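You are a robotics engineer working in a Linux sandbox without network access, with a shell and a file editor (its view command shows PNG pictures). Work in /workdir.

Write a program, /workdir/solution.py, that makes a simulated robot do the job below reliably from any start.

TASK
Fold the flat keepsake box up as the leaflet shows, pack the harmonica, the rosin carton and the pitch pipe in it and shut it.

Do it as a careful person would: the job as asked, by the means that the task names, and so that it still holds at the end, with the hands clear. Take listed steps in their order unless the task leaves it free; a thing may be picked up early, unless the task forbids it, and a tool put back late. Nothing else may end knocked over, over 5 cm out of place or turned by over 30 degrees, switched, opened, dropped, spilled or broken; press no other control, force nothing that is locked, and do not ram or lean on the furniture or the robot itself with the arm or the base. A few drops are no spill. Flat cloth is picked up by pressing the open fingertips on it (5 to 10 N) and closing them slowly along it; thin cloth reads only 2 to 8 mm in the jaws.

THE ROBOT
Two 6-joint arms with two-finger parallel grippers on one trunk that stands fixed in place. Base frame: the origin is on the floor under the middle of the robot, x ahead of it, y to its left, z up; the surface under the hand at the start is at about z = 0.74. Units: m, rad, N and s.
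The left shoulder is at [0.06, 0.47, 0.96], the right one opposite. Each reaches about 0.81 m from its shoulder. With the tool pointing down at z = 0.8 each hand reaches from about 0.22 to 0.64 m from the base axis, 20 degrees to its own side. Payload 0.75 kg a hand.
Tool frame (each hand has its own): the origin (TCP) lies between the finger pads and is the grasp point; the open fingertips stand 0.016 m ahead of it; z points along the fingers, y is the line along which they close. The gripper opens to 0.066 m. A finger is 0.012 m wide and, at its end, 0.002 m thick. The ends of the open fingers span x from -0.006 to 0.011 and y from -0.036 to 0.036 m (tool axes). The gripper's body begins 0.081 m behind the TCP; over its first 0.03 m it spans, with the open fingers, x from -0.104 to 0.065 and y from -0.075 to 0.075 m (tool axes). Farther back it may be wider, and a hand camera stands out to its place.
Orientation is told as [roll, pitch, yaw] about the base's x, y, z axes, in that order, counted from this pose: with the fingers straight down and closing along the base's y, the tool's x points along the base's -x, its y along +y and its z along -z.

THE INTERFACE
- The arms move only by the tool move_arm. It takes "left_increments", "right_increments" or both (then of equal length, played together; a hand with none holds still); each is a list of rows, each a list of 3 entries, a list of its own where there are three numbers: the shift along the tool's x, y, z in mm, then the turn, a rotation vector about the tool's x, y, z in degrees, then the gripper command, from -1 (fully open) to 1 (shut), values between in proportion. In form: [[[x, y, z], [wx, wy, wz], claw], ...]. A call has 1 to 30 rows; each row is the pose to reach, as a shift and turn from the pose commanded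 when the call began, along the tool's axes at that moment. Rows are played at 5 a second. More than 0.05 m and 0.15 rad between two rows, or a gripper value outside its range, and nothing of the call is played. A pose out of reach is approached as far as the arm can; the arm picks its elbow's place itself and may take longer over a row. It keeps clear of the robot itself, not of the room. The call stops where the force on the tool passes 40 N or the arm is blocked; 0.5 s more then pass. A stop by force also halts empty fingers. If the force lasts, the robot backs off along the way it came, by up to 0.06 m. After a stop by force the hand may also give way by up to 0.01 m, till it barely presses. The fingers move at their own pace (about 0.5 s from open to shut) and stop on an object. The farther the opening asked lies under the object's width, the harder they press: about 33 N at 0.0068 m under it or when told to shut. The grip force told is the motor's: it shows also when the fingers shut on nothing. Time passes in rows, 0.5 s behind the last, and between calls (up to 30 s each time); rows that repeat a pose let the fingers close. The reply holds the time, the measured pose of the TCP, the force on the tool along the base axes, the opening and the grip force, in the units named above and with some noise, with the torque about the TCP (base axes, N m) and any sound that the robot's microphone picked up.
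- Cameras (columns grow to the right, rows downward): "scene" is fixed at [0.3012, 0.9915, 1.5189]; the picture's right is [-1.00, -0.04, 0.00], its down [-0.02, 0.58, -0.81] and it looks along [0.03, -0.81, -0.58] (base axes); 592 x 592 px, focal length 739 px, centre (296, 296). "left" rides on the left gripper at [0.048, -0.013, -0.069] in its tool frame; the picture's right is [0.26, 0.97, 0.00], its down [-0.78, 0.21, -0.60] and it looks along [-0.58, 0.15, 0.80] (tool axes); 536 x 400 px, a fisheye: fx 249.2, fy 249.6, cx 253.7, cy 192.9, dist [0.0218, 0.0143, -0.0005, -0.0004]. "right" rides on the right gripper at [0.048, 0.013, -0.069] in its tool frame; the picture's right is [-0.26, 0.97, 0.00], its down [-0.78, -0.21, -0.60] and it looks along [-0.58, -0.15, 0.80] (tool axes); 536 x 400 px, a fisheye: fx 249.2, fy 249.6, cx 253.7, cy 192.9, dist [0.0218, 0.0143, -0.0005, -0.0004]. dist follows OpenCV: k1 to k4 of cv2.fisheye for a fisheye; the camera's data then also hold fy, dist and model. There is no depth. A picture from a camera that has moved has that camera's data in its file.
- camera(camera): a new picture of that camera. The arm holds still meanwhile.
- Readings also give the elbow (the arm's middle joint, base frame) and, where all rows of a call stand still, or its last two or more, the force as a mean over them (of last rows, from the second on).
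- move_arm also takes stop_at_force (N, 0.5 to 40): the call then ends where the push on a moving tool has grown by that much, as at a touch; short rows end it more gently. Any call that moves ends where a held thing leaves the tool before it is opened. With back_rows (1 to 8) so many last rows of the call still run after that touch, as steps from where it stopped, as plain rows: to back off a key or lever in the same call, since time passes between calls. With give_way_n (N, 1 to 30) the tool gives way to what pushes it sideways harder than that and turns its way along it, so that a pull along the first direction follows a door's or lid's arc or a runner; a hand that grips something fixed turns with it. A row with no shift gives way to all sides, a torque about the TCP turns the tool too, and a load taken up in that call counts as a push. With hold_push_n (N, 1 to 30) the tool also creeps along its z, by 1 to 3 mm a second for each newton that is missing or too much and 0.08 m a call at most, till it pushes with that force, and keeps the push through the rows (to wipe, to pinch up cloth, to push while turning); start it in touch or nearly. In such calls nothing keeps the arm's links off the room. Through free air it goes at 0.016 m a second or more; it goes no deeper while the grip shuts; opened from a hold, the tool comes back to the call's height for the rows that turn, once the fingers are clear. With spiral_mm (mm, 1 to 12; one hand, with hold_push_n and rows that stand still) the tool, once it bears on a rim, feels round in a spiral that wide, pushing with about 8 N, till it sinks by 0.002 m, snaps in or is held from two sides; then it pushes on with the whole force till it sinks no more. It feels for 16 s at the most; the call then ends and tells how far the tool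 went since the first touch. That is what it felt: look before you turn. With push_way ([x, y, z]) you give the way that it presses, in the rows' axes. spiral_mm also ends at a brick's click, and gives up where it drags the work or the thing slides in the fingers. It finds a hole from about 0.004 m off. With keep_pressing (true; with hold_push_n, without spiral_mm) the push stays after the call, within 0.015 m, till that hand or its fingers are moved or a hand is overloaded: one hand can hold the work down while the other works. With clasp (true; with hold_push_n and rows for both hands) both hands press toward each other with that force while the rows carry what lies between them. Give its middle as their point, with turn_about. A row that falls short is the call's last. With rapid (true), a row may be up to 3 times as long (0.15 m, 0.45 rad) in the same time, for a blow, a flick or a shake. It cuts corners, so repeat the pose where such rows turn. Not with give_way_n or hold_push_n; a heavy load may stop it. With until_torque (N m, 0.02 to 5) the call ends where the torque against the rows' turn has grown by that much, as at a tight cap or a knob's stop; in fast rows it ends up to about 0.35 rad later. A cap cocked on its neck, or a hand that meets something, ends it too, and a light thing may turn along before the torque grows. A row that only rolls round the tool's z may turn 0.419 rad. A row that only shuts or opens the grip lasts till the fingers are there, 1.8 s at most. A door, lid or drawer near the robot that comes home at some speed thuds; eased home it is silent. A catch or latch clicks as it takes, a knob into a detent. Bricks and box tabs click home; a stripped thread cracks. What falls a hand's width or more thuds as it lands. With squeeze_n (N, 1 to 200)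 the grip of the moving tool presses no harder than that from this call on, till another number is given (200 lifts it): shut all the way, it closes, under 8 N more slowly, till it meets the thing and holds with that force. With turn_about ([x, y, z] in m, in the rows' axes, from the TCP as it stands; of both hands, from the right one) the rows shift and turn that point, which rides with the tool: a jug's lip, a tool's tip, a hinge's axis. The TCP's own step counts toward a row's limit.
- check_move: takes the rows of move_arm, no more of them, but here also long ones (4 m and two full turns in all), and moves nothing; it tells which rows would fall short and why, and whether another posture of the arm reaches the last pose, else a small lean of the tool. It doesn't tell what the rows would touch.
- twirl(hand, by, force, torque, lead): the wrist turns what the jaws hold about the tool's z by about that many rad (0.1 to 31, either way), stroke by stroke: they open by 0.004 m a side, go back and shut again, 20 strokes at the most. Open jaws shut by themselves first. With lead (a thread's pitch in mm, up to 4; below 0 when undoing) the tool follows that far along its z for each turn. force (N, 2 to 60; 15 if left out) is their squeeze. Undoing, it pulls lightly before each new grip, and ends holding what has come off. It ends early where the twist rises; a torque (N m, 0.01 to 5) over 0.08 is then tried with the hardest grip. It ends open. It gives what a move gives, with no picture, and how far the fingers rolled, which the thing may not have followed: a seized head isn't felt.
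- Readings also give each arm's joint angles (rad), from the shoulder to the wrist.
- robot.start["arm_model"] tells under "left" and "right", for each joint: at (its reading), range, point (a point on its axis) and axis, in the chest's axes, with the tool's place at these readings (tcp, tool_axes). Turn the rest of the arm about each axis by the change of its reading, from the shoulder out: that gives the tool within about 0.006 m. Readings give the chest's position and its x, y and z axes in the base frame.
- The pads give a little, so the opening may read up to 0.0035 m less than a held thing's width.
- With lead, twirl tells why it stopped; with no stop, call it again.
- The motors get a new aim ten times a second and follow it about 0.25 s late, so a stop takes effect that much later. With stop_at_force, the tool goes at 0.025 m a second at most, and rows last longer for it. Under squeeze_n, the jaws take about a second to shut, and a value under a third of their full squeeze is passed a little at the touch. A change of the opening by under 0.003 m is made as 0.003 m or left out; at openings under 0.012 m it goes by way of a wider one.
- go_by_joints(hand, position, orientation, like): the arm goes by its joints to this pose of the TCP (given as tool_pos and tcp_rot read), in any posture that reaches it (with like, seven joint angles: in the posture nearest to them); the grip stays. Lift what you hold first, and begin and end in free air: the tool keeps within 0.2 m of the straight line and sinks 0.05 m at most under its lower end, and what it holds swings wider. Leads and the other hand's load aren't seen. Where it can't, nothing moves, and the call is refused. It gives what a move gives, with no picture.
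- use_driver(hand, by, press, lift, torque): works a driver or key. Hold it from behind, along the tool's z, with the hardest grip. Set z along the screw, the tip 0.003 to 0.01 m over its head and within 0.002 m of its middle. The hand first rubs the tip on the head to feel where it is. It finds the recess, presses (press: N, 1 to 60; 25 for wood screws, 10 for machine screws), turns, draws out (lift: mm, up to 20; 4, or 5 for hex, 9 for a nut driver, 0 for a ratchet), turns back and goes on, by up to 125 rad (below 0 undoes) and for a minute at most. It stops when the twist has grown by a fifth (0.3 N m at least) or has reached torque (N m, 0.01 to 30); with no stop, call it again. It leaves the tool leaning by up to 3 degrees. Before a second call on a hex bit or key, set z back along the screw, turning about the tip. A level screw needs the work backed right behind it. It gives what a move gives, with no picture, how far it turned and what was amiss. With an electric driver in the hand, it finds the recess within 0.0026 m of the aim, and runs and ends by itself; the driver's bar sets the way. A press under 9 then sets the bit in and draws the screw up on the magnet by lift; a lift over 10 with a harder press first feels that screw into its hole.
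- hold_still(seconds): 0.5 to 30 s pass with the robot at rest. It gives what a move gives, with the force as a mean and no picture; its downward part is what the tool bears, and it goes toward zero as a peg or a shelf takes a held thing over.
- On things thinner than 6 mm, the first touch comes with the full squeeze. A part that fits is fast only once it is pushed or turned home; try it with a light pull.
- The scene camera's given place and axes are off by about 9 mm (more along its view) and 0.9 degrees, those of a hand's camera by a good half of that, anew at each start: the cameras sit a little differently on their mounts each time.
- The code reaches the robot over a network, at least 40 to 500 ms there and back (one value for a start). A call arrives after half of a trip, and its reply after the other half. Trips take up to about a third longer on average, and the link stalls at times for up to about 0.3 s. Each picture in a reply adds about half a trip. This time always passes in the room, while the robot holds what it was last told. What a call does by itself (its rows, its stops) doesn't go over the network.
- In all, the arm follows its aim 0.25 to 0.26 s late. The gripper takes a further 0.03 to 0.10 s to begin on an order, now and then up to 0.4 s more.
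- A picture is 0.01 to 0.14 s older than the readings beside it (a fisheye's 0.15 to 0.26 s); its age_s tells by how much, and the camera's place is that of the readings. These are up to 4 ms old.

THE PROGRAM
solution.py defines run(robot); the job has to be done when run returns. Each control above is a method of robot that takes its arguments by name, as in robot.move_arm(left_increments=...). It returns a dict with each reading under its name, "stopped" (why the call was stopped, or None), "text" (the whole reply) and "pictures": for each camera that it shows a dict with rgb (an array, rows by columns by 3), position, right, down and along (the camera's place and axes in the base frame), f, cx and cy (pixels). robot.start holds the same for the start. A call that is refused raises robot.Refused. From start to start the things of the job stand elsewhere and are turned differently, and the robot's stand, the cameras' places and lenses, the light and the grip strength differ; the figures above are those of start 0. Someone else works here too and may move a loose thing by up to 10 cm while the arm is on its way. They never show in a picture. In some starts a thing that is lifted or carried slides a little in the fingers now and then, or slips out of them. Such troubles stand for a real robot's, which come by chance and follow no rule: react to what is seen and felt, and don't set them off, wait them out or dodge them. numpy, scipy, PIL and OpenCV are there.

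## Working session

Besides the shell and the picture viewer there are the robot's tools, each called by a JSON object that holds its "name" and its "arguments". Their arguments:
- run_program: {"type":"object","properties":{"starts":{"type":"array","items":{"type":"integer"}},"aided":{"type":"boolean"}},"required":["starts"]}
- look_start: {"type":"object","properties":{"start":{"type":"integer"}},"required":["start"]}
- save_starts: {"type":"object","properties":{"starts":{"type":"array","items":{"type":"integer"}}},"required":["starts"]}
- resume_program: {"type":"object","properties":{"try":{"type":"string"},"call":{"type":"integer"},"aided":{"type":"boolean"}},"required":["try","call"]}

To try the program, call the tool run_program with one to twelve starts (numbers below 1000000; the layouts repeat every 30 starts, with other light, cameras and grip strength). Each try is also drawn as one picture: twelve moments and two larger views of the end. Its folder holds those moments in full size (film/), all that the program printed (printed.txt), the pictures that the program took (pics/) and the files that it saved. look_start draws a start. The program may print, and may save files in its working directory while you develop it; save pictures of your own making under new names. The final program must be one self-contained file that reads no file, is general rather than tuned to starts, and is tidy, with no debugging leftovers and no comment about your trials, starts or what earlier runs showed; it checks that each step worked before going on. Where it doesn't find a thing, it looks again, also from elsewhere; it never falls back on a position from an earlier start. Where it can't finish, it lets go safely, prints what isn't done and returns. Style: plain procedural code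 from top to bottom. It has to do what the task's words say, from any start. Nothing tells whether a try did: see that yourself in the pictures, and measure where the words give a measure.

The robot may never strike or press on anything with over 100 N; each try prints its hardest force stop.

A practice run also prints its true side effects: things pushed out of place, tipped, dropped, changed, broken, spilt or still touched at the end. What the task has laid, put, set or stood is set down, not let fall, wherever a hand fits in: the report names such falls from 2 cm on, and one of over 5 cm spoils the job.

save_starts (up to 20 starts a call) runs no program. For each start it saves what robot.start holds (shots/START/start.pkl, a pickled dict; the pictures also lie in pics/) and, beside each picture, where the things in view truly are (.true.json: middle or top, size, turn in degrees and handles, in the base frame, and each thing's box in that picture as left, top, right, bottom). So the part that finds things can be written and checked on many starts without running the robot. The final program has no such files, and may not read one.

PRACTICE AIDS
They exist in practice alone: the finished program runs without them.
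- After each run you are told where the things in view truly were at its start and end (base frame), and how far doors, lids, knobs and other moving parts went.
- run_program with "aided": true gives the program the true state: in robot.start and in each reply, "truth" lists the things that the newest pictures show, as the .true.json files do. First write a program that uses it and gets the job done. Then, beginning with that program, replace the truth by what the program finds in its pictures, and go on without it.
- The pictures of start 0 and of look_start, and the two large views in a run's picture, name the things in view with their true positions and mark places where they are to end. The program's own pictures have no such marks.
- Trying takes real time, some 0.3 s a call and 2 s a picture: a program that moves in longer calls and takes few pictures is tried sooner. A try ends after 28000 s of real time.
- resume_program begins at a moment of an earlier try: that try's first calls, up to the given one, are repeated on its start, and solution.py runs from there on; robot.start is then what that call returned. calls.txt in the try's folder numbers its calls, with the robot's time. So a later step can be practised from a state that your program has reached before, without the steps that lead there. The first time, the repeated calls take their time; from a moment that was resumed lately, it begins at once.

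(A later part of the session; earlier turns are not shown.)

View /workdir/v/a0.png

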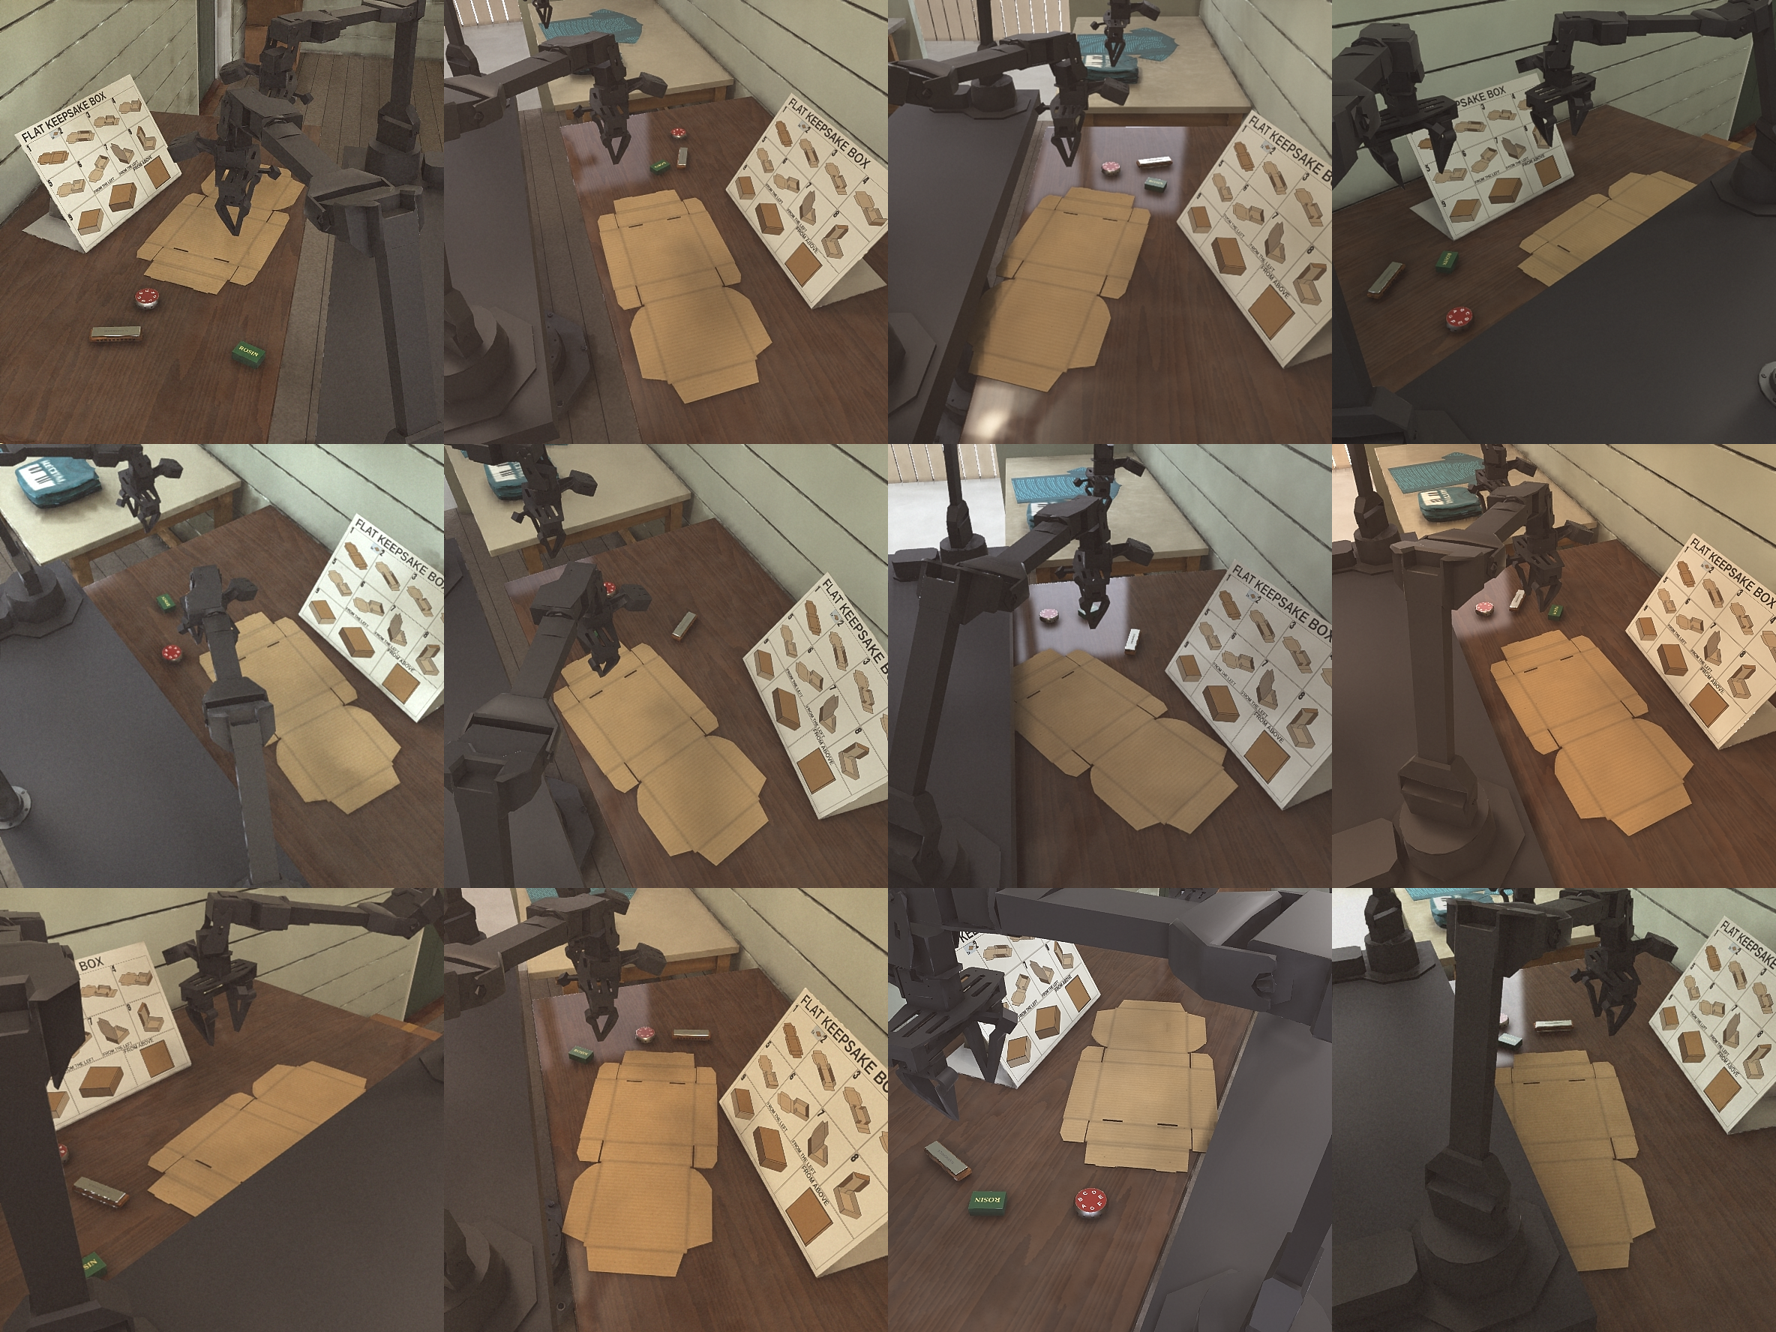

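View /workdir/v/a1.png

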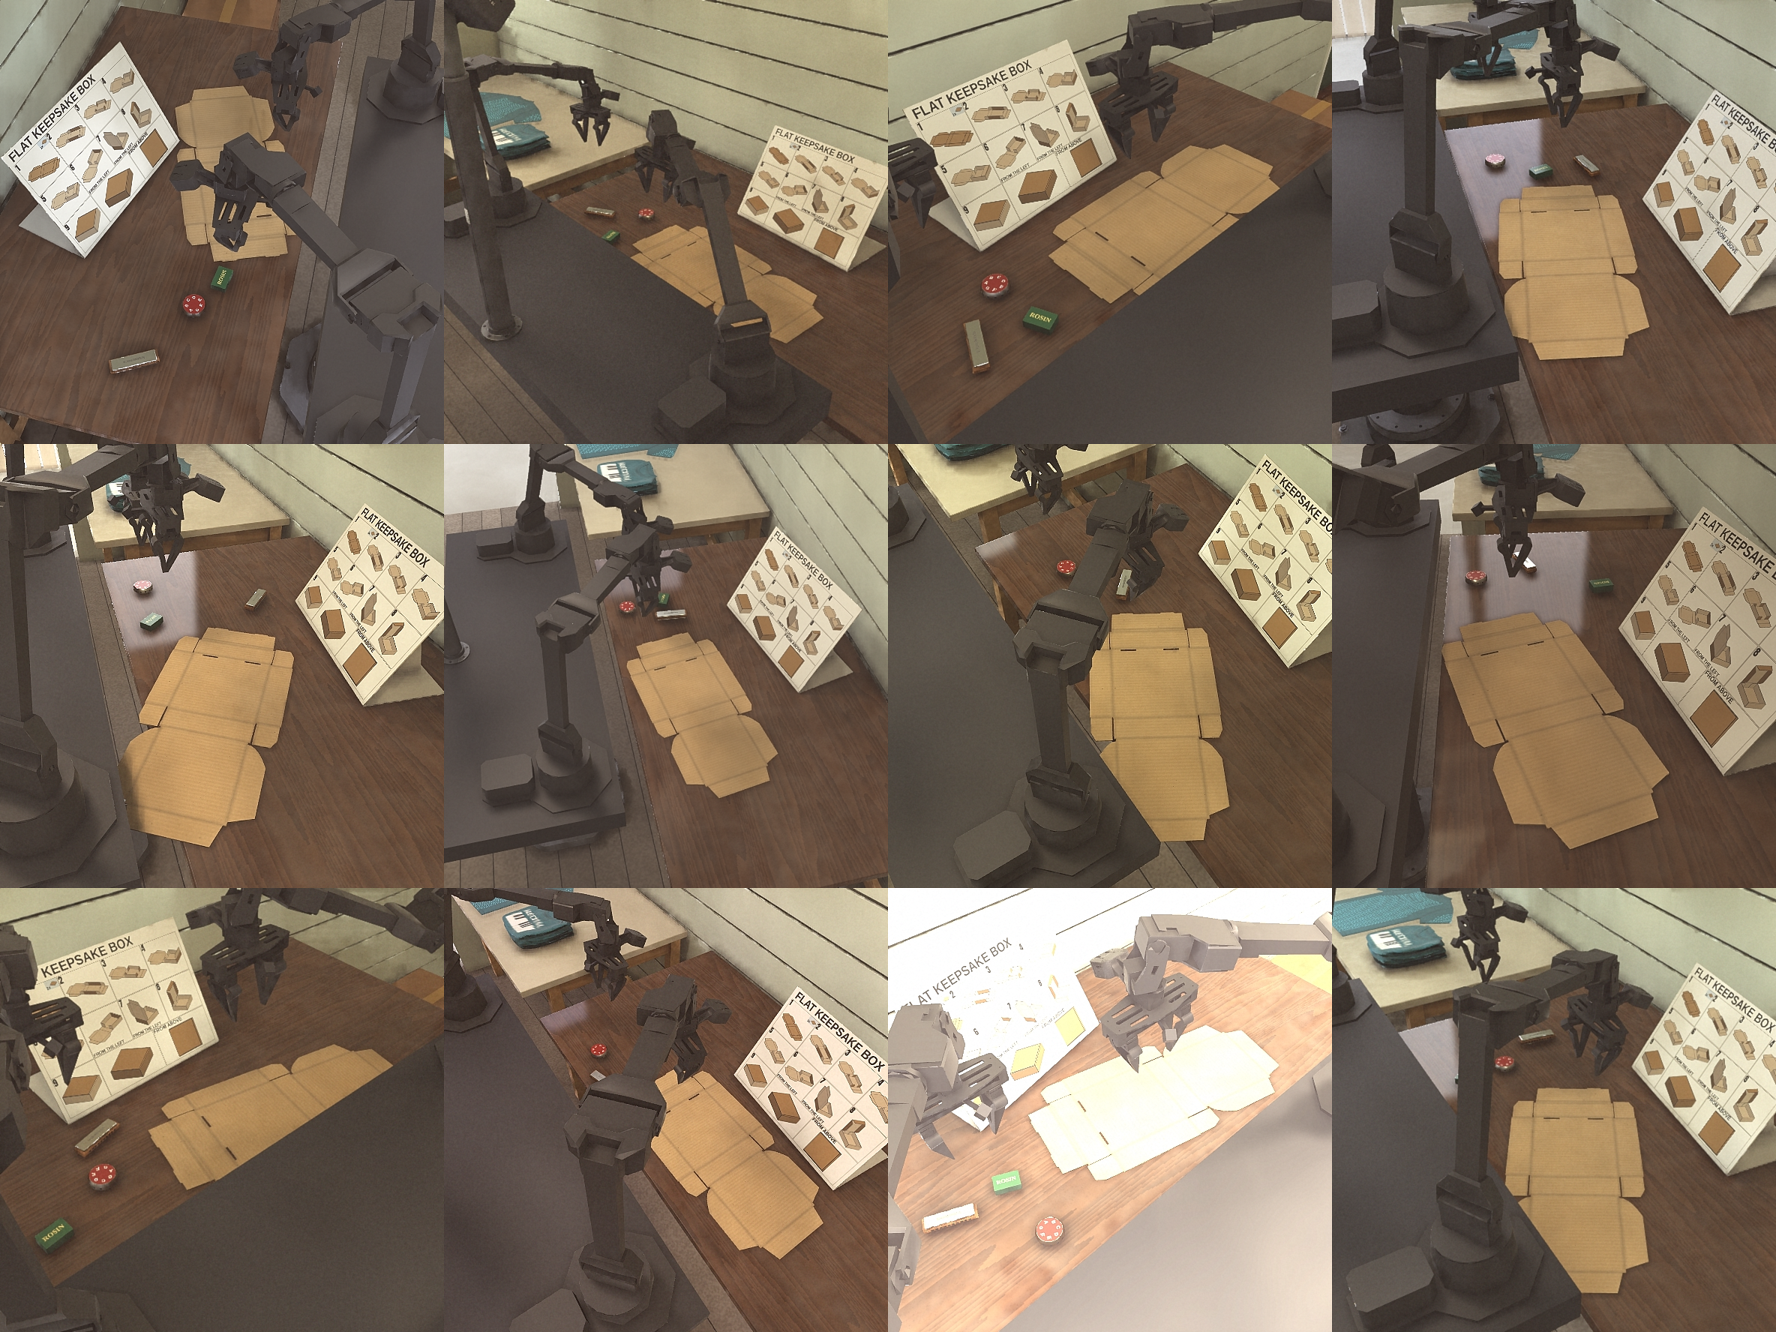

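```bash
mkdir -p /workdir/dev; cd /workdir; cat > dev/lib0.py <<'EOF'
import numpy as np, cv2, pickle, json, os, time
from scipy.spatial.transform import Rotation as Rot
np.set_printoptions(suppress=True, precision=4, linewidth=200)
R0 = np.diag([-1.0, 1.0, -1.0])
S = {}
def rot(axis, deg):
    a = {'x':[1,0,0],'y':[0,1,0],'z':[0,0,1]}[axis] if isinstance(axis,str) else np.array(axis)/np.linalg.norm(axis)
    return Rot.from_rotvec(np.array(a,float)*np.radians(deg)).as_matrix()
def read_pose(r, h):
    return np.array(r[h+'_tool_pos'],float), Rot.from_euler('xyz', r[h+'_tcp_rot']).as_matrix() @ R0
def init(robot, cmd=None):
    S['robot']=robot; S['last']=robot.start
    S['cmd']={h:read_pose(robot.start,h) for h in ('left','right')}
    S['grip']={h:(1-2*robot.start[h+'_grip_width']/0.066) for h in ('left','right')}
    S['grip']={h:float(np.clip(g,-1,1)) for h,g in S['grip'].items()}
    S['log']=[]
def interp(a,b,t):
    return a[0]+(b[0]-a[0])*t, Rot.from_rotvec(Rot.from_matrix(b[1]@a[1].T).as_rotvec()*t).as_matrix()@a[1]
def play(paths, **kw):
    """paths: hand -> list of (p,R,grip)"""
    n=max(len(v) for v in paths.values())
    for h in paths: paths[h]=list(paths[h])+[paths[h][-1]]*(n-len(paths[h]))
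    for i in range(0,n,30):
        args={}
        for h,v in paths.items():
            p0,Rr=S['cmd'][h]
            args[h+'_increments']=[[(Rr.T@(p-p0)*1000).tolist(), np.degrees(Rot.from_matrix(Rr.T@R).as_rotvec()).tolist(), float(g)] for p,R,g in v[i:i+30]]
        r=S['robot'].move_arm(**args,**kw); S['last']=r
        for h,v in paths.items():
            p,R,g=v[i:i+30][-1]; S['cmd'][h]=(p,R); S['grip'][h]=g
        if r['stopped']:
            print('STOPPED',r['stopped'])
            for h in paths: S['cmd'][h]=read_pose(r,h)
            break
    return r
def line(a,b,g,step=0.03,turn=0.12):
    n=int(np.ceil(max(np.linalg.norm(b[0]-a[0])/step, Rot.from_matrix(b[1]@a[1].T).magnitude()/turn,1)))
    return [interp(a,b,(i+1)/n)+(g,) for i in range(n)]
def go(h,p,R=None,g=None,step=0.03,turn=0.12,hold=0,**kw):
    R=S['cmd'][h][1] if R is None else R
    g=S['grip'][h] if g is None else g
    pa=line(S['cmd'][h],(np.array(p,float),R),g,step,turn)
    return play({h:pa+[pa[-1]]*hold},**kw)
def show(h,tag=''):
    r=S['last']; p,R=read_pose(r,h); pc,Rc=S['cmd'][h]
    print(tag,h,'t',r['clock'],'cmd',pc,'err',(p-pc)*1000,np.degrees(Rot.from_matrix(R@Rc.T).as_rotvec()).round(1),'F',r[h+'_ft_force'],'w',r[h+'_grip_width'],r[h+'_finger_force'])
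def truth(r=None):
    r=r or S['last']
    t=r.get('truth',[])
    if isinstance(t,dict): t=t.get('things',t)
    return {x['name'].replace('flat keepsake box ',''):x for x in t}
def snap(c):
    r=S['robot'].camera(camera=c); S['last']=r; S['log'].append(r); return r
def dump():
    pickle.dump(S['log'],open('log.pkl','wb'))
EOF
cat > dev/e1.py <<'EOF'
def run(robot):
    init(robot)
    print(os.getcwd(), os.listdir('.'))
    print(type(robot.start.get('truth')), str(robot.start.get('truth'))[:300])
    r=go('left',[0.32,0.30,1.04],R0); print(r['text']); print(list(r), list(r['pictures'])); show('left')
    r=go('right',[0.50,-0.2,1.06],rot('z',-10)@rot('y',-55)@R0); show('right')
    r=snap('right'); print(r['text'])
    r=go('right',[0.56,-0.12,1.06],rot('z',-10)@rot('y',-55)@R0); show('right')
    r=snap('right')
    r=go('right',[0.55,-0.3,1.06],rot('z',-10)@rot('y',-55)@R0); show('right')
    r=snap('right')
    r=go('right',[0.55,-0.3,1.0],rot('z',-10)@rot('y',-45)@R0); show('right')
    r=snap('right')
    r=snap('scene')
    for k,v in truth().items(): print(k,v)
    dump()
EOF
cat dev/lib0.py dev/e1.py > solution.py; python3 -c "
import json
for i in [1,5,9]:
  for c in ['scene','left','right']:
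    for t in json.load(open(f'shots/{i}/pics/000_{c}.true.json'))['things']:
        if 'leaflet' in t['name']: print(i,t)
"
```

```text
1 {'name': 'box leaflet', 'centre': [0.661, -0.013, 0.873], 'size': [0.42, 0.193, 0.265], 'yaw': -96.0, 'tilt': 0, 'foot_top_z': [0.74, 1.005], 'box': [243, 82, 459, 235]}
1 {'name': 'box leaflet', 'centre': [0.661, -0.013, 0.873], 'size': [0.42, 0.193, 0.265], 'yaw': -96.0, 'tilt': 0, 'foot_top_z': [0.74, 1.005], 'box': [-1, 177, 168, 351]}
1 {'name': 'box leaflet', 'centre': [0.661, -0.013, 0.873], 'size': [0.42, 0.193, 0.265], 'yaw': -96.0, 'tilt': 0, 'foot_top_z': [0.74, 1.005], 'box': [212, 197, 480, 411]}
5 {'name': 'box leaflet', 'centre': [0.679, -0.171, 0.873], 'size': [0.42, 0.193, 0.265], 'yaw': -90.0, 'tilt': 0, 'foot_top_z': [0.74, 1.005], 'box': [87, 25, 338, 270]}
5 {'name': 'box leaflet', 'centre': [0.679, -0.171, 0.873], 'size': [0.42, 0.193, 0.265], 'yaw': -90.0, 'tilt': 0, 'foot_top_z': [0.74, 1.005], 'box': [-39, 94, 105, 309]}
5 {'name': 'box leaflet', 'centre': [0.679, -0.171, 0.873], 'size': [0.42, 0.193, 0.265], 'yaw': -90.0, 'tilt': 0, 'foot_top_z': [0.74, 1.005], 'box': [141, 192, 475, 418]}
9 {'name': 'box leaflet', 'centre': [0.609, -0.117, 0.873], 'size': [0.42, 0.193, 0.265], 'yaw': -89.0, 'tilt': 0, 'foot_top_z': [0.74, 1.005], 'box': [98, 97, 323, 322]}
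9 {'name': 'box leaflet', 'centre': [0.609, -0.117, 0.873], 'size': [0.42, 0.193, 0.265], 'yaw': -89.0, 'tilt': 0, 'foot_top_z': [0.74, 1.005], 'box': [-39, 89, 174, 333]}
9 {'name': 'box leaflet', 'centre': [0.609, -0.117, 0.873], 'size': [0.42, 0.193, 0.265], 'yaw': -89.0, 'tilt': 0, 'foot_top_z': [0.74, 1.005], 'box': [163, 140, 427, 364]}
```

{"name": "run_program", "arguments": {"starts": [0], "aided": true}}

```text
start 0: the program ran to its end; ended at 14 s after 10 calls; force stops 0; side effects: none; picture: runs/003_start0/film.png
truly, at the start (base frame, m): flat keepsake box middle [0.373, -0.141, 0.741], turned 159.0 degrees; harmonica middle [0.399, 0.234, 0.749], turned -105.0 degrees; flat keepsake box inside top [0.373, -0.143, 0.743], turned 159.0 degrees; rosin carton middle [0.521, 0.126, 0.749], turned -71.0 degrees; pitch pipe middle [0.269, 0.126, 0.748], turned -51.0 degrees; flat keepsake box right side middle [0.264, -0.1, 0.741], turned to 0.0 degrees (shut 90.0, open 0.0); flat keepsake box front wall middle [0.416, -0.027, 0.741], turned to -0.0 degrees (shut 90.0, open 0.0); flat keepsake box back wall middle [0.33, -0.256, 0.741], turned to -0.0 degrees (shut 90.0, open 0.0); flat keepsake box right front ear middle [0.307, 0.015, 0.741], turned to -0.0 degrees (shut 90.0, open 0.0); flat keepsake box right back ear middle [0.221, -0.214, 0.741], turned to 0.0 degrees (shut 90.0, open 0.0); flat keepsake box wall top middle [0.427, 0.0, 0.741], turned to -0.0 degrees (shut 90.0, open 0.0); flat keepsake box left side middle [0.483, -0.182, 0.741], turned to 0.0 degrees (shut 90.0, open 0.0); flat keepsake box inner wall middle [0.437, 0.027, 0.741], turned to 0.0 degrees (shut 90.0, open 0.0); flat keepsake box left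 front ear middle [0.526, -0.068, 0.741], turned to -0.0 degrees (shut 90.0, open 0.0); flat keepsake box left back ear middle [0.44, -0.296, 0.741], turned to 0.0 degrees (shut 90.0, open 0.0); flat keepsake box lid middle [0.289, -0.365, 0.741], turned to 0.0 degrees (shut 90.0, open 0.0)
truly, at the end (base frame, m): flat keepsake box middle [0.373, -0.141, 0.741], turned 159.0 degrees; harmonica middle [0.399, 0.234, 0.749], turned -105.0 degrees; flat keepsake box inside top [0.373, -0.143, 0.743], turned 159.0 degrees; rosin carton middle [0.521, 0.126, 0.749], turned -71.0 degrees; pitch pipe middle [0.269, 0.126, 0.748], turned -51.0 degrees; flat keepsake box left back ear middle [0.44, -0.296, 0.741], turned to 0.0 degrees (shut 90.0, open 0.0); flat keepsake box left side middle [0.483, -0.182, 0.741], turned to 0.0 degrees (shut 90.0, open 0.0); flat keepsake box left lid wing middle [0.388, -0.406, 0.741], turned to 0.0 degrees (shut 90.0, open 0.0); box leaflet middle [0.748, -0.107, 0.873], turned -106.0 degrees; flat keepsake box back wall middle [0.33, -0.256, 0.741], turned to -0.0 degrees (shut 90.0, open 0.0); flat keepsake box left front ear middle [0.526, -0.068, 0.741], turned to -0.0 degrees (shut 90.0, open 0.0); flat keepsake box lid middle [0.289, -0.365, 0.741], turned to 0.0 degrees (shut 90.0, open 0.0); flat keepsake box front wall middle [0.416, -0.027, 0.741], turned to -0.0 degrees (shut 90.0, open 0.0); flat keepsake box right front ear middle [0.307, 0.015, 0.741], turned to -0.0 degrees (shut 90.0, open 0.0); flat keepsake box inner wall middle [0.437, 0.027, 0.741], turned to 0.0 degrees (shut 90.0, open 0.0); flat keepsake box wall top middle [0.427, 0.0, 0.741], turned to -0.0 degrees (shut 90.0, open 0.0)
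truly, parts that move: flat keepsake box right side turns from 90 (shut) to 0 (open) degrees: 0 at the start, 0 to 0 on the way, 0 at the end; flat keepsake box front wall turns from 90 (shut) to 0 (open) degrees: -0 at the start, -0 to -0 on the way, -0 at the end; flat keepsake box back wall turns from 90 (shut) to 0 (open) degrees: -0 at the start, -0 to -0 on the way, -0 at the end; flat keepsake box right front ear turns from 90 (shut) to 0 (open) degrees: -0 at the start, -0 to -0 on the way, -0 at the end; flat keepsake box right back ear turns from 90 (shut) to 0 (open) degrees: 0 at the start, 0 to 0 on the way, 0 at the end; flat keepsake box wall top turns from 90 (shut) to 0 (open) degrees: -0 at the start, -0 to -0 on the way, -0 at the end; flat keepsake box left side turns from 90 (shut) to 0 (open) degrees: 0 at the start, 0 to 0 on the way, 0 at the end; flat keepsake box inner wall turns from 90 (shut) to 0 (open) degrees: 0 at the start, 0 to 0 on the way, 0 at the end
 pipe', 'centre': [0.269, 0.126, 0.748], 'size': [0.054, 0.054, 0.017], 'yaw': -51.0, 'tilt': 0, 'foot_top_z': [0.74, 0.757]}
left back ear {'name': 'flat keepsake box left back ear', 'centre': [0.44, -0.296, 0.741], 'handles': [[0.423, -0.313, 0.741]], 'moves': 'turns', 'axis': [-0.94, 0.35, 0.0], 'pivot': [0.451, -0.27, 0.741], 'now': 0.0, 'shut_open': [90.0, 0.0]}
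left side {'name': 'flat keepsake box left side', 'centre': [0.483, -0.182, 0.741], 'moves': 'turns', 'axis': [-0.35, -0.94, 0.0], 'pivot': [0.459, -0.173, 0.741], 'now': 0.0, 'shut_open': [90.0, 0.0]}
left lid wing {'name': 'flat keepsake box left lid wing', 'centre': [0.388, -0.406, 0.741], 'handles': [[0.398, -0.422, 0.741]], 'moves': 'turns', 'axis': [-0.35, -0.94, 0.0], 'pivot': [0.371, -0.396, 0.741], 'now': 0.0, 'shut_open': [90.0, 0.0]}
box leaflet {'name': 'box leaflet', 'centre': [0.748, -0.107, 0.873], 'size': [0.42, 0.193, 0.265], 'yaw': -106.0, 'tilt': 0, 'foot_top_z': [0.74, 1.005]}
back wall {'name': 'flat keepsake box back wall', 'centre': [0.33, -0.256, 0.741], 'moves': 'turns', 'axis': [-0.94, 0.35, 0.0], 'pivot': [0.339, -0.232, 0.741], 'now': -0.0, 'shut_open': [90.0, 0.0]}
left front ear {'name': 'flat keepsake box left front ear', 'centre': [0.526, -0.068, 0.741], 'handles': [[0.525, -0.043, 0.741]], 'moves': 'turns', 'axis': [0.94, -0.35, 0.0], 'pivot': [0.516, -0.095, 0.741], 'now': -0.0, 'shut_open': [90.0, 0.0]}
lid {'name': 'flat keepsake box lid', 'centre': [0.289, -0.365, 0.741], 'moves': 'turns', 'axis': [-0.94, 0.35, 0.0], 'pivot': [0.322, -0.279, 0.741], 'now': 0.0, 'shut_open': [90.0, 0.0]}
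front wall {'name': 'flat keepsake box front wall', 'centre': [0.416, -0.027, 0.741], 'moves': 'turns', 'axis': [0.94, -0.35, 0.0], 'pivot': [0.407, -0.051, 0.741], 'now': -0.0, 'shut_open': [90.0, 0.0]}
right front ear {'name': 'flat keepsake box right front ear', 'centre': [0.307, 0.015, 0.741], 'handles': [[0.319, 0.034, 0.741]], 'moves': 'turns', 'axis': [0.94, -0.35, 0.0], 'pivot': [0.296, -0.012, 0.741], 'now': -0.0, 'shut_open': [90.0, 0.0]}
inner wall {'name': 'flat keepsake box inner wall', 'centre': [0.437, 0.027, 0.741], 'handles': [[0.443, 0.043, 0.741]], 'moves': 'turns', 'axis': [0.94, -0.35, 0.0], 'pivot': [0.428, 0.003, 0.741], 'now': 0.0, 'shut_open': [90.0, 0.0]}
wall top {'name': 'flat keepsake box wall top', 'centre': [0.427, 0.0, 0.741], 'moves': 'turns', 'axis': [0.94, -0.35, 0.0], 'pivot': [0.425, -0.003, 0.741], 'now': -0.0, 'shut_open': [90.0, 0.0]}
```

```bash
cd /workdir; ls runs/003_start0 runs/003_start0/*/; head -c 2500 runs/003_start0/printed.txt; grep -n "^ right\|^ left" runs/003_start0/printed.txt; cat runs/003_start0/calls.txt | cut -c1-200
```

```text
runs/003_start0:
calls.txt
film
film.png
log.pkl
pics
printed.txt
solution.py

runs/003_start0/film/:
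00_0s.png
01_0s.png
02_7s.png
03_7s.png
04_7s.png
05_12s.png
06_12s.png
07_13s.png
08_13s.png
09_13s.png
10_14s.png
11_14s.png

runs/003_start0/pics/:
000_left.json
000_left.png
000_right.json
000_right.png
000_scene.json
000_scene.png
003_right.json
003_right.png
006_right.json
006_right.png
008_right.json
008_right.png
011_right.json
011_right.png
012_scene.json
012_scene.png
/workdir/runs/003_start0 ['.link', 'solution.py', 'printed.txt', 'pics']
<class 'list'> [{'name': 'flat keepsake box', 'centre': [0.373, -0.141, 0.741], 'size': [0.183, 0.193, 0.003], 'yaw': 159.0, 'tilt': 0, 'foot_top_z': [0.74, 0.743]}, {'name': 'harmonica', 'centre': [0.399, 0.234, 0.749], 'size': [0.1, 0.027, 0.018], 'yaw': -105.0, 'tilt': 0, 'foot_top_z': [0.74, 0.758]}, {'name': 
clock: 1.7
left_tool_pos: [0.3213, 0.2991, 1.0374]
left_tcp_rot: [0.001, 0.005, 0.002]
left_ft_force: [9.4, -5.7, 3.3]
left_wrist_torque: [0.25, 0.24, -0.01]
left_grip_width: 0.066
left_finger_force: 0.0
left_joint angles: [0.578, -0.148, 0.0, 1.813, 0.003, 1.484, 0.578]
left_elbow: [0.0719, 0.4621, 1.2649]
right_tool_pos: [0.3322, -0.1182, 1.0395]
right_tcp_rot: [-0.011, 0.009, 0.005]
right_ft_force: [3.7, 5.5, 3.2]
right_wrist_torque: [-0.13, 0.16, 0.01]
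right_grip_width: 0.066
right_finger_force: 0.1
right_joint angles: [0.913, 0.309, 0.0, 1.223, 0.002, 1.625, 0.908]
right_elbow: [0.151, -0.3531, 1.228]
left joints allow a turn about the tool's z of: [3.491, -2.443]
chest position: [0.0001, 0.0, 0.9598]
chest axes: [[1.0, 0.0, 0.0], [0.0, 1.0, 0.0], [0.0, 0.0, 1.0]]
['stopped', 'text', 'clock', 'left_tool_pos', 'left_tcp_rot', 'left_ft_force', 'left_wrist_torque', 'left_grip_width', 'left_finger_force', 'left_joint angles', 'left_elbow', 'right_tool_pos', 'right_tcp_rot', 'right_ft_force', 'right_wrist_torque', 'right_grip_width', 'right_finger_force', 'right_joint angles', 'right_elbow', "left joints allow a turn about the tool's z of", 'chest position', 'chest axes', 'truth', 'pictures'] []
 left t 1.7 cmd [0.32 0.3  1.04] err [ 1.3 -0.9 -2.6] [0.1 0.3 0.1] F [9.4, -5.7, 3.3] w 0.066 0.0
 right t 4.5 cmd [ 0.5  -0.2   1.06] err [-1.3  0.8 -0.4] [ 0.4  0.6 -0.2] F [5.8, 5.9, 3.6] w 0.066 0.2
taken
 right t 6.8 cmd [ 0.56 -0.12  1.06] err [-1.4 -2.3 -0.1] [-0.   0.3 -0.1] F [-11.0, -13.3, -4.9] w 0.066 0.0
 right t 9.8 cmd [ 0.55 -0.3   1.06] err [ 1.2  0.4 -6.4] [ 0.   0.8 -0.4] F [10.6, 7.9, 0.2] w 0.066 0.1
 right t 12.0 cmd [ 0.55 -0.3   1.  ] err [-1.4  0.2  4.9] [ 0.3 -0.4 -0.2] F [-1.3, -0.2, 2.6] w 0.066 0.0
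flat keepsake box {'name': 'flat keepsake box', 'centre': [0.373, -0.141, 0.741], 'size': [0.183, 0.193, 0.003], 'yaw': 159.0, 'tilt': 0, 'foot_top_z': [0.74, 0.743]}
harmonica {'name': 'harmonica', 'centre': [0.399, 0.234, 0.749], 'size': [0.1, 0.027, 0.018], 'yaw': -105.0, 'tilt': 0, 'foot_top_z': [0.74, 0.758]}
inside {'name': 'flat keepsake box inside', 't24: left t 1.7 cmd [0.32 0.3  1.04] err [ 1.3 -0.9 -2.6] [0.1 0.3 0.1] F [9.4, -5.7, 3.3] w 0.066 0.0
25: right t 4.5 cmd [ 0.5  -0.2   1.06] err [-1.3  0.8 -0.4] [ 0.4  0.6 -0.2] F [5.8, 5.9, 3.6] w 0.066 0.2
27: right t 6.8 cmd [ 0.56 -0.12  1.06] err [-1.4 -2.3 -0.1] [-0.   0.3 -0.1] F [-11.0, -13.3, -4.9] w 0.066 0.0
28: right t 9.8 cmd [ 0.55 -0.3   1.06] err [ 1.2  0.4 -6.4] [ 0.   0.8 -0.4] F [10.6, 7.9, 0.2] w 0.066 0.1
29: right t 12.0 cmd [ 0.55 -0.3   1.  ] err [-1.4  0.2  4.9] [ 0.3 -0.4 -0.2] F [-1.3, -0.2, 2.6] w 0.066 0.0
1 1.7 s move_arm
2 4.5 s move_arm
3 4.9 s camera
4 6.8 s move_arm
5 7.3 s camera
6 9.8 s move_arm
7 10.2 s camera
8 12.0 s move_arm
9 12.4 s camera
10 13.2 s camera
```

```bash
cd /workdir; python3 -c "
from PIL import Image
ims=[Image.open(f'runs/003_start0/pics/{i}_right.png').rotate(180).resize((804,600),Image.LANCZOS) for i in ['003','006','008','011']]
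W=Image.new('RGB',(1608,1200))
for i,m in enumerate(ims): W.paste(m,((i%2)*804,(i//2)*600))
W.save('v/a.png')
"; ls -la runs/003_start0
```

```text
total 4388
drwxr-xr-x 4 agent agent    4096 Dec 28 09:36 .
drwxr-xr-x 3 agent agent    4096 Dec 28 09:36 ..
-rw-r--r-- 1 agent agent     165 Jan  1  1970 calls.txt
drwxr-xr-x 2 agent agent    4096 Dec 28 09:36 film
-rw-r--r-- 1 agent agent  812081 Jan  1  1970 film.png
-rw-r--r-- 1 agent agent 3641681 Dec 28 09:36 log.pkl
drwxr-xr-x 2 agent agent    4096 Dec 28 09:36 pics
-rw-r--r-- 1 agent agent    5249 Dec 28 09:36 printed.txt
-rw-r--r-- 1 agent agent    3502 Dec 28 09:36 solution.py
```

View /workdir/v/a.png

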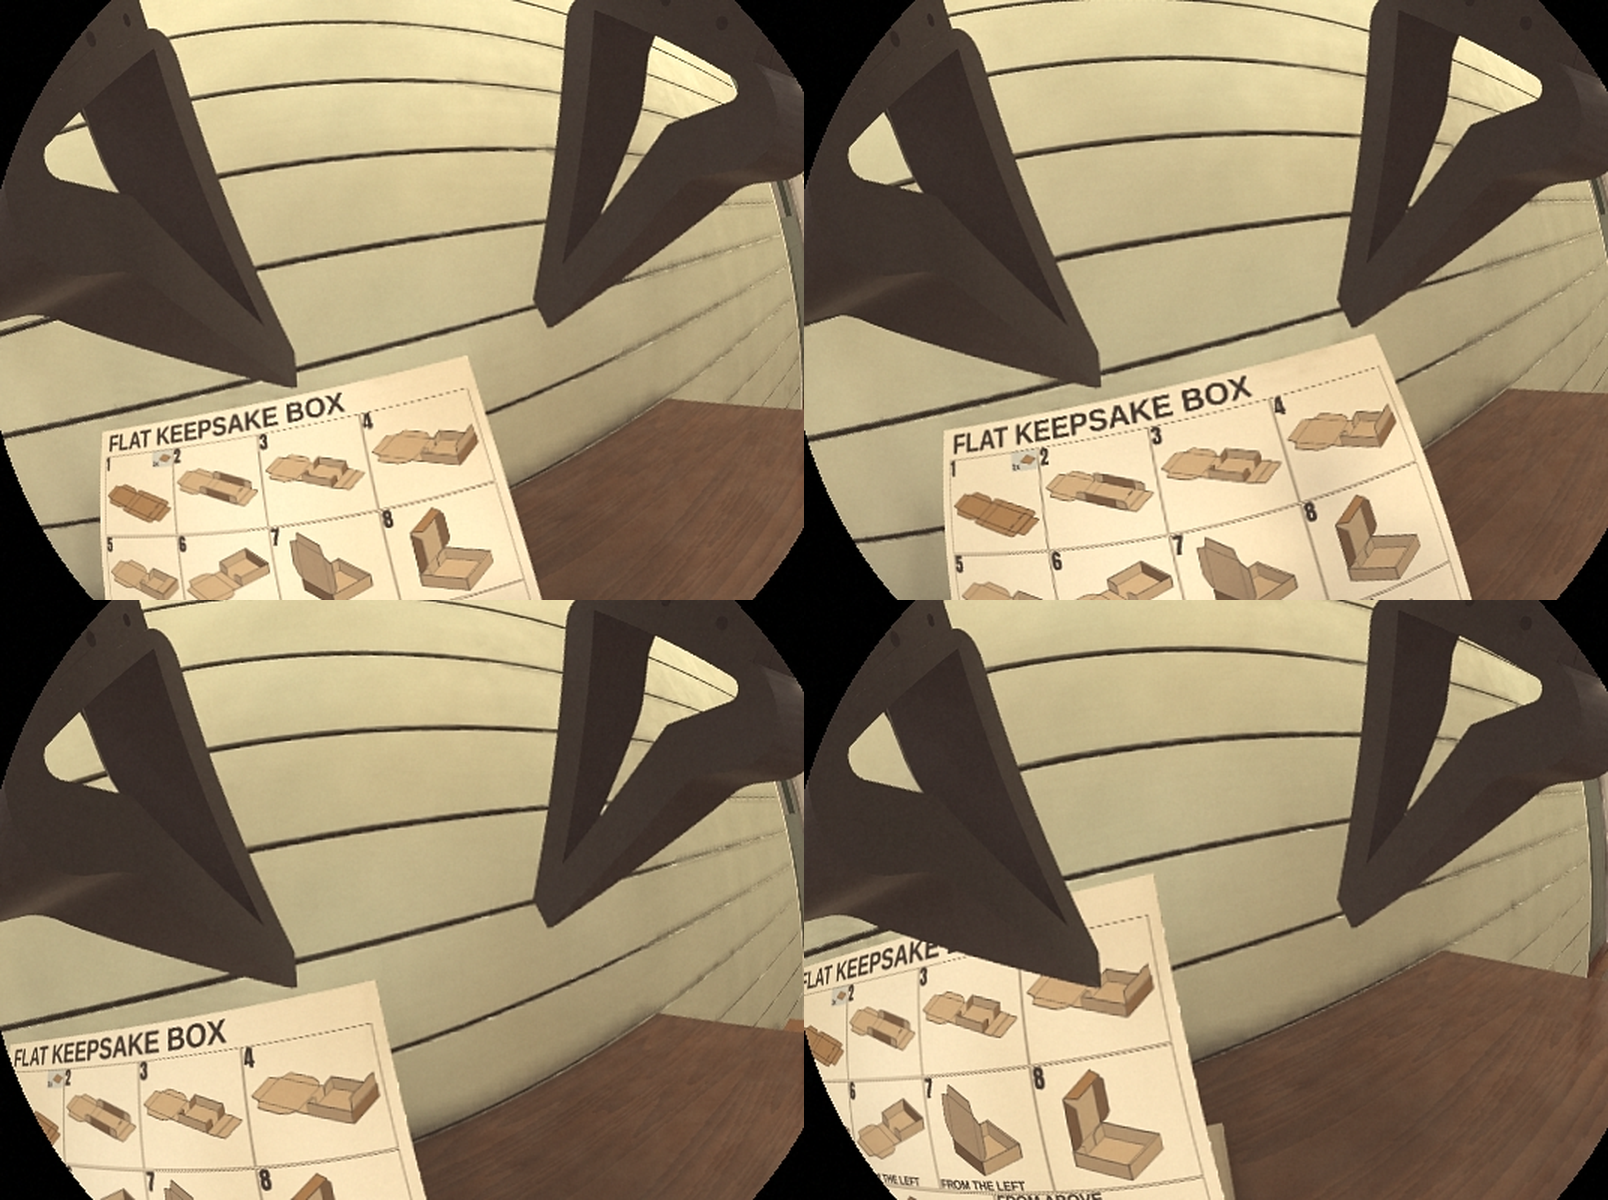

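```bash
cd /workdir; cat > dev/e1.py <<'EOF'
def run(robot):
    init(robot)
    r=go('left',[0.32,0.34,1.04],R0)
    n=np.array([-0.961,0.276,0]); t=np.array([-0.276,-0.961,0]); c=np.array([0.748,-0.107,0])
    for z,d in ((0.97,0.065),(0.89,0.10)):
      for s in (-0.13,0.0,0.13):
        go('right',c+n*d+t*s+[0,0,z],rot('z',-16)@rot('y',-50)@R0,hold=1); snap('right')
    go('right',[0.5,-0.15,1.0],R0)
    for p in ([0.45,0.03,0.88],[0.42,-0.15,0.9],[0.36,-0.3,0.88],[0.33,-0.42,0.86],[0.42,-0.2,1.0]):
        go('right',p,rot('z',-21)@rot('y',12)@R0,hold=1); snap('right')
    dump()
EOF
cat dev/lib0.py dev/e1.py > solution.py
```

```text
(no output)
```

{"name": "run_program", "arguments": {"starts": [0], "aided": true}}

```text
start 0: the program ran to its end; ended at 37 s after 24 calls; force stops 0; side effects: none; picture: runs/004_start0/film.png
truly, at the start (base frame, m): flat keepsake box middle [0.373, -0.141, 0.741], turned 159.0 degrees; harmonica middle [0.399, 0.234, 0.749], turned -105.0 degrees; flat keepsake box inside top [0.373, -0.143, 0.743], turned 159.0 degrees; rosin carton middle [0.521, 0.126, 0.749], turned -71.0 degrees; pitch pipe middle [0.269, 0.126, 0.748], turned -51.0 degrees; flat keepsake box right side middle [0.264, -0.1, 0.741], turned to 0.0 degrees (shut 90.0, open 0.0); flat keepsake box front wall middle [0.416, -0.027, 0.741], turned to -0.0 degrees (shut 90.0, open 0.0); flat keepsake box back wall middle [0.33, -0.256, 0.741], turned to -0.0 degrees (shut 90.0, open 0.0); flat keepsake box right front ear middle [0.307, 0.015, 0.741], turned to -0.0 degrees (shut 90.0, open 0.0); flat keepsake box right back ear middle [0.221, -0.214, 0.741], turned to 0.0 degrees (shut 90.0, open 0.0); flat keepsake box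 wall top middle [0.427, 0.0, 0.741], turned to -0.0 degrees (shut 90.0, open 0.0); flat keepsake box left side middle [0.483, -0.182, 0.741], turned to 0.0 degrees (shut 90.0, open 0.0); flat keepsake box inner wall middle [0.437, 0.027, 0.741], turned to 0.0 degrees (shut 90.0, open 0.0); flat keepsake box left front ear middle [0.526, -0.068, 0.741], turned to -0.0 degrees (shut 90.0, open 0.0); flat keepsake box left back ear middle [0.44, -0.296, 0.741], turned to 0.0 degrees (shut 90.0, open 0.0); flat keepsake box lid middle [0.289, -0.365, 0.741], turned to 0.0 degrees (shut 90.0, open 0.0)
truly, at the end (base frame, m): flat keepsake box middle [0.373, -0.141, 0.741], turned 159.0 degrees; harmonica middle [0.399, 0.234, 0.749], turned -105.0 degrees; flat keepsake box inside top [0.373, -0.143, 0.743], turned 159.0 degrees; rosin carton middle [0.521, 0.126, 0.749], turned -71.0 degrees; pitch pipe middle [0.269, 0.126, 0.748], turned -51.0 degrees; flat keepsake box lid flap middle [0.25, -0.47, 0.741], turned to 0.0 degrees (shut 90.0, open 0.0); flat keepsake box lid middle [0.289, -0.365, 0.741], turned to 0.0 degrees (shut 90.0, open 0.0); flat keepsake box right lid wing middle [0.188, -0.331, 0.741], turned to 0.0 degrees (shut 90.0, open 0.0); flat keepsake box left lid wing middle [0.388, -0.406, 0.741], turned to 0.0 degrees (shut 90.0, open 0.0); flat keepsake box right front ear middle [0.307, 0.015, 0.741], turned to -0.0 degrees (shut 90.0, open 0.0); flat keepsake box back wall middle [0.33, -0.256, 0.741], turned to -0.0 degrees (shut 90.0, open 0.0); flat keepsake box inner wall middle [0.437, 0.027, 0.741], turned to 0.0 degrees (shut 90.0, open 0.0); flat keepsake box right back ear middle [0.221, -0.214, 0.741], turned to 0.0 degrees (shut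 90.0, open 0.0)
truly, parts that move: flat keepsake box right side turns from 90 (shut) to 0 (open) degrees: 0 at the start, 0 to 0 on the way, 0 at the end; flat keepsake box front wall turns from 90 (shut) to 0 (open) degrees: -0 at the start, -0 to -0 on the way, -0 at the end; flat keepsake box back wall turns from 90 (shut) to 0 (open) degrees: -0 at the start, -0 to -0 on the way, -0 at the end; flat keepsake box right front ear turns from 90 (shut) to 0 (open) degrees: -0 at the start, -0 to -0 on the way, -0 at the end; flat keepsake box right back ear turns from 90 (shut) to 0 (open) degrees: 0 at the start, 0 to 0 on the way, 0 at the end; flat keepsake box wall top turns from 90 (shut) to 0 (open) degrees: -0 at the start, -0 to -0 on the way, -0 at the end; flat keepsake box left side turns from 90 (shut) to 0 (open) degrees: 0 at the start, 0 to 0 on the way, 0 at the end; flat keepsake box inner wall turns from 90 (shut) to 0 (open) degrees: 0 at the start, 0 to 0 on the way, 0 at the end
```

```bash
cd /workdir; cat > dev/mont.py <<'EOF'
import sys,glob
from PIL import Image, ImageDraw
def mont(files,cols,scale,out,rot=0,crop=None):
    ims=[]
    for f in files:
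        m=Image.open(f).convert('RGB')
        if crop: m=m.crop(crop)
        if rot and 'scene' not in f and 'film' not in f: m=m.rotate(rot)
        m=m.resize((int(m.width*scale),int(m.height*scale)),Image.LANCZOS)
        ImageDraw.Draw(m).text((3,3),f.split('/')[-1][:-4],fill=(0,255,255)); ims.append(m)
    w=max(m.width for m in ims);h=max(m.height for m in ims)
    W=Image.new('RGB',(w*cols,h*((len(ims)+cols-1)//cols)))
    for i,m in enumerate(ims): W.paste(m,((i%cols)*w,(i//cols)*h))
    W.save(out)
if __name__=='__main__':
    mont(sys.argv[3:],int(sys.argv[1]),float(sys.argv[2]),'/workdir/v/a.png',rot=180)
EOF
python3 dev/mont.py 3 1.15 $(ls runs/004_start0/pics/*right.png | sed -n 2,7p)
```

```text
(no output)
```

View /workdir/v/a.png

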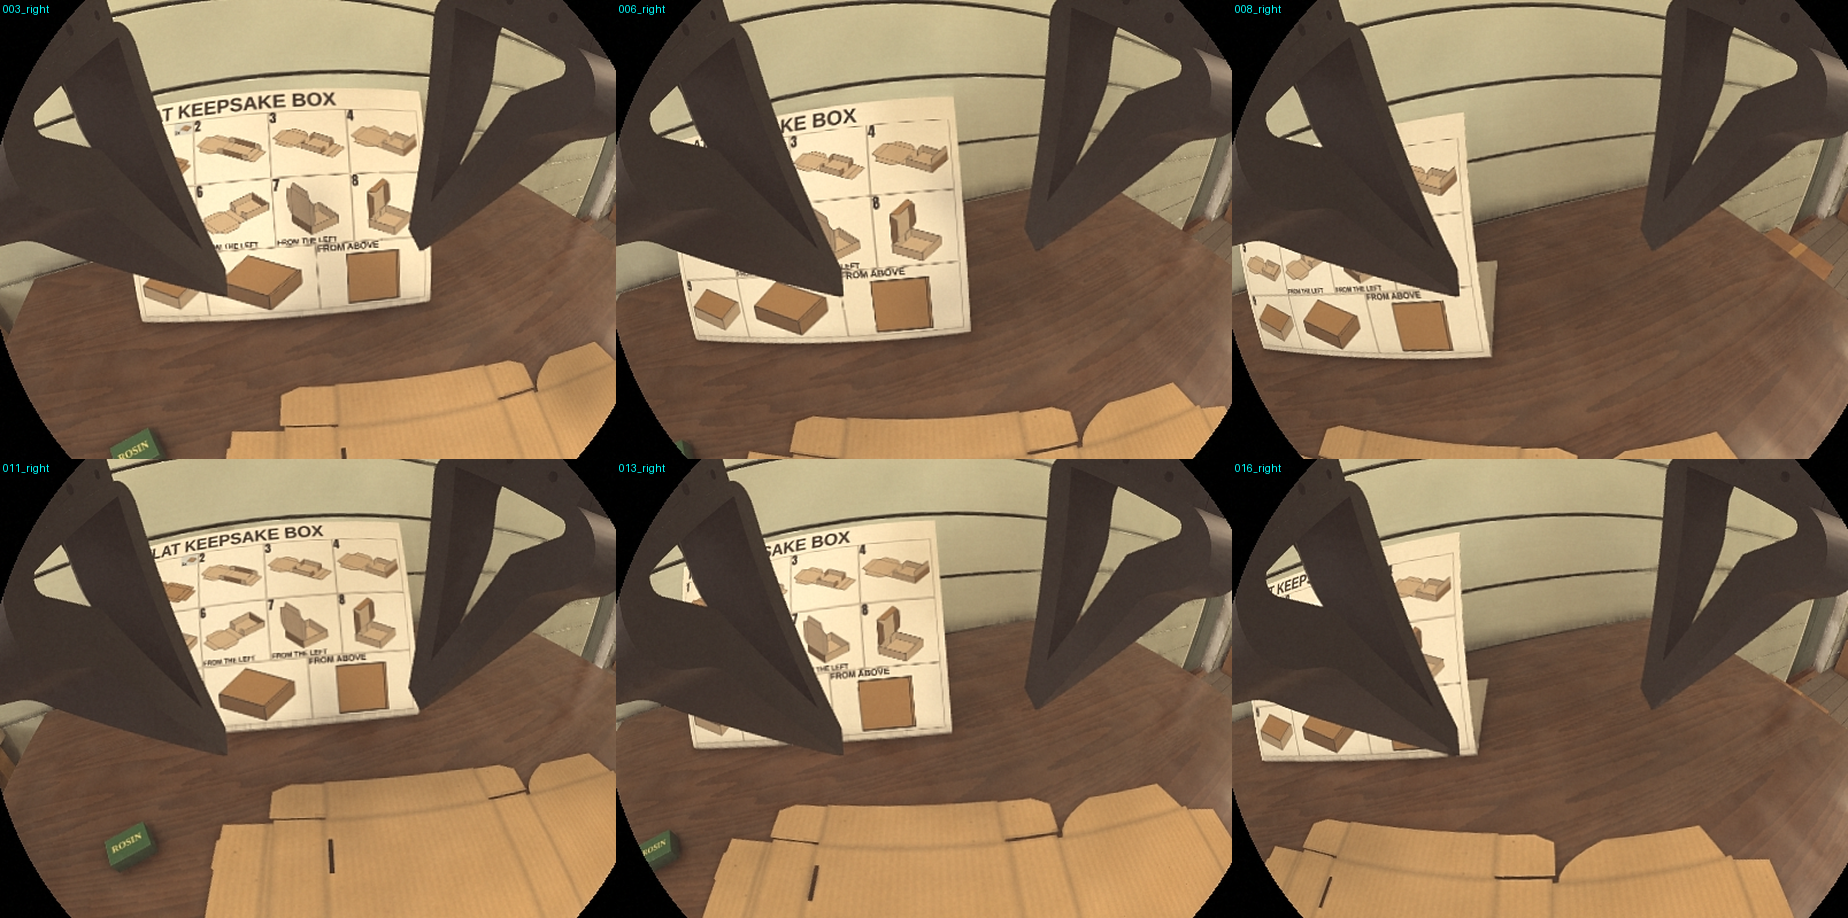

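```bash
cd /workdir; cat runs/004_start0/printed.txt; python3 -c "
import pickle
L=pickle.load(open('runs/004_start0/log.pkl','rb'))
for r in L: print(r['right_tool_pos'],r['right_tcp_rot'],r['right_joint angles'])
print(L[0]['text']); print(list(L[0]))
"; python3 -c "
from PIL import Image
m=Image.open('/workdir/runs/003_start0/pics/006_right.png').rotate(180).crop((80,240,460,400)); m.resize((380*4,160*4),Image.LANCZOS).save('/workdir/v/a.png')"
```

```text
Traceback (most recent call last):
  File "<string>", line 4, in <module>
    for r in L: print(r['right_tool_pos'],r['right_tcp_rot'],r['right_joint angles'])
                      ~^^^^^^^^^^^^^^^^^^
KeyError: 'right_tool_pos'
```

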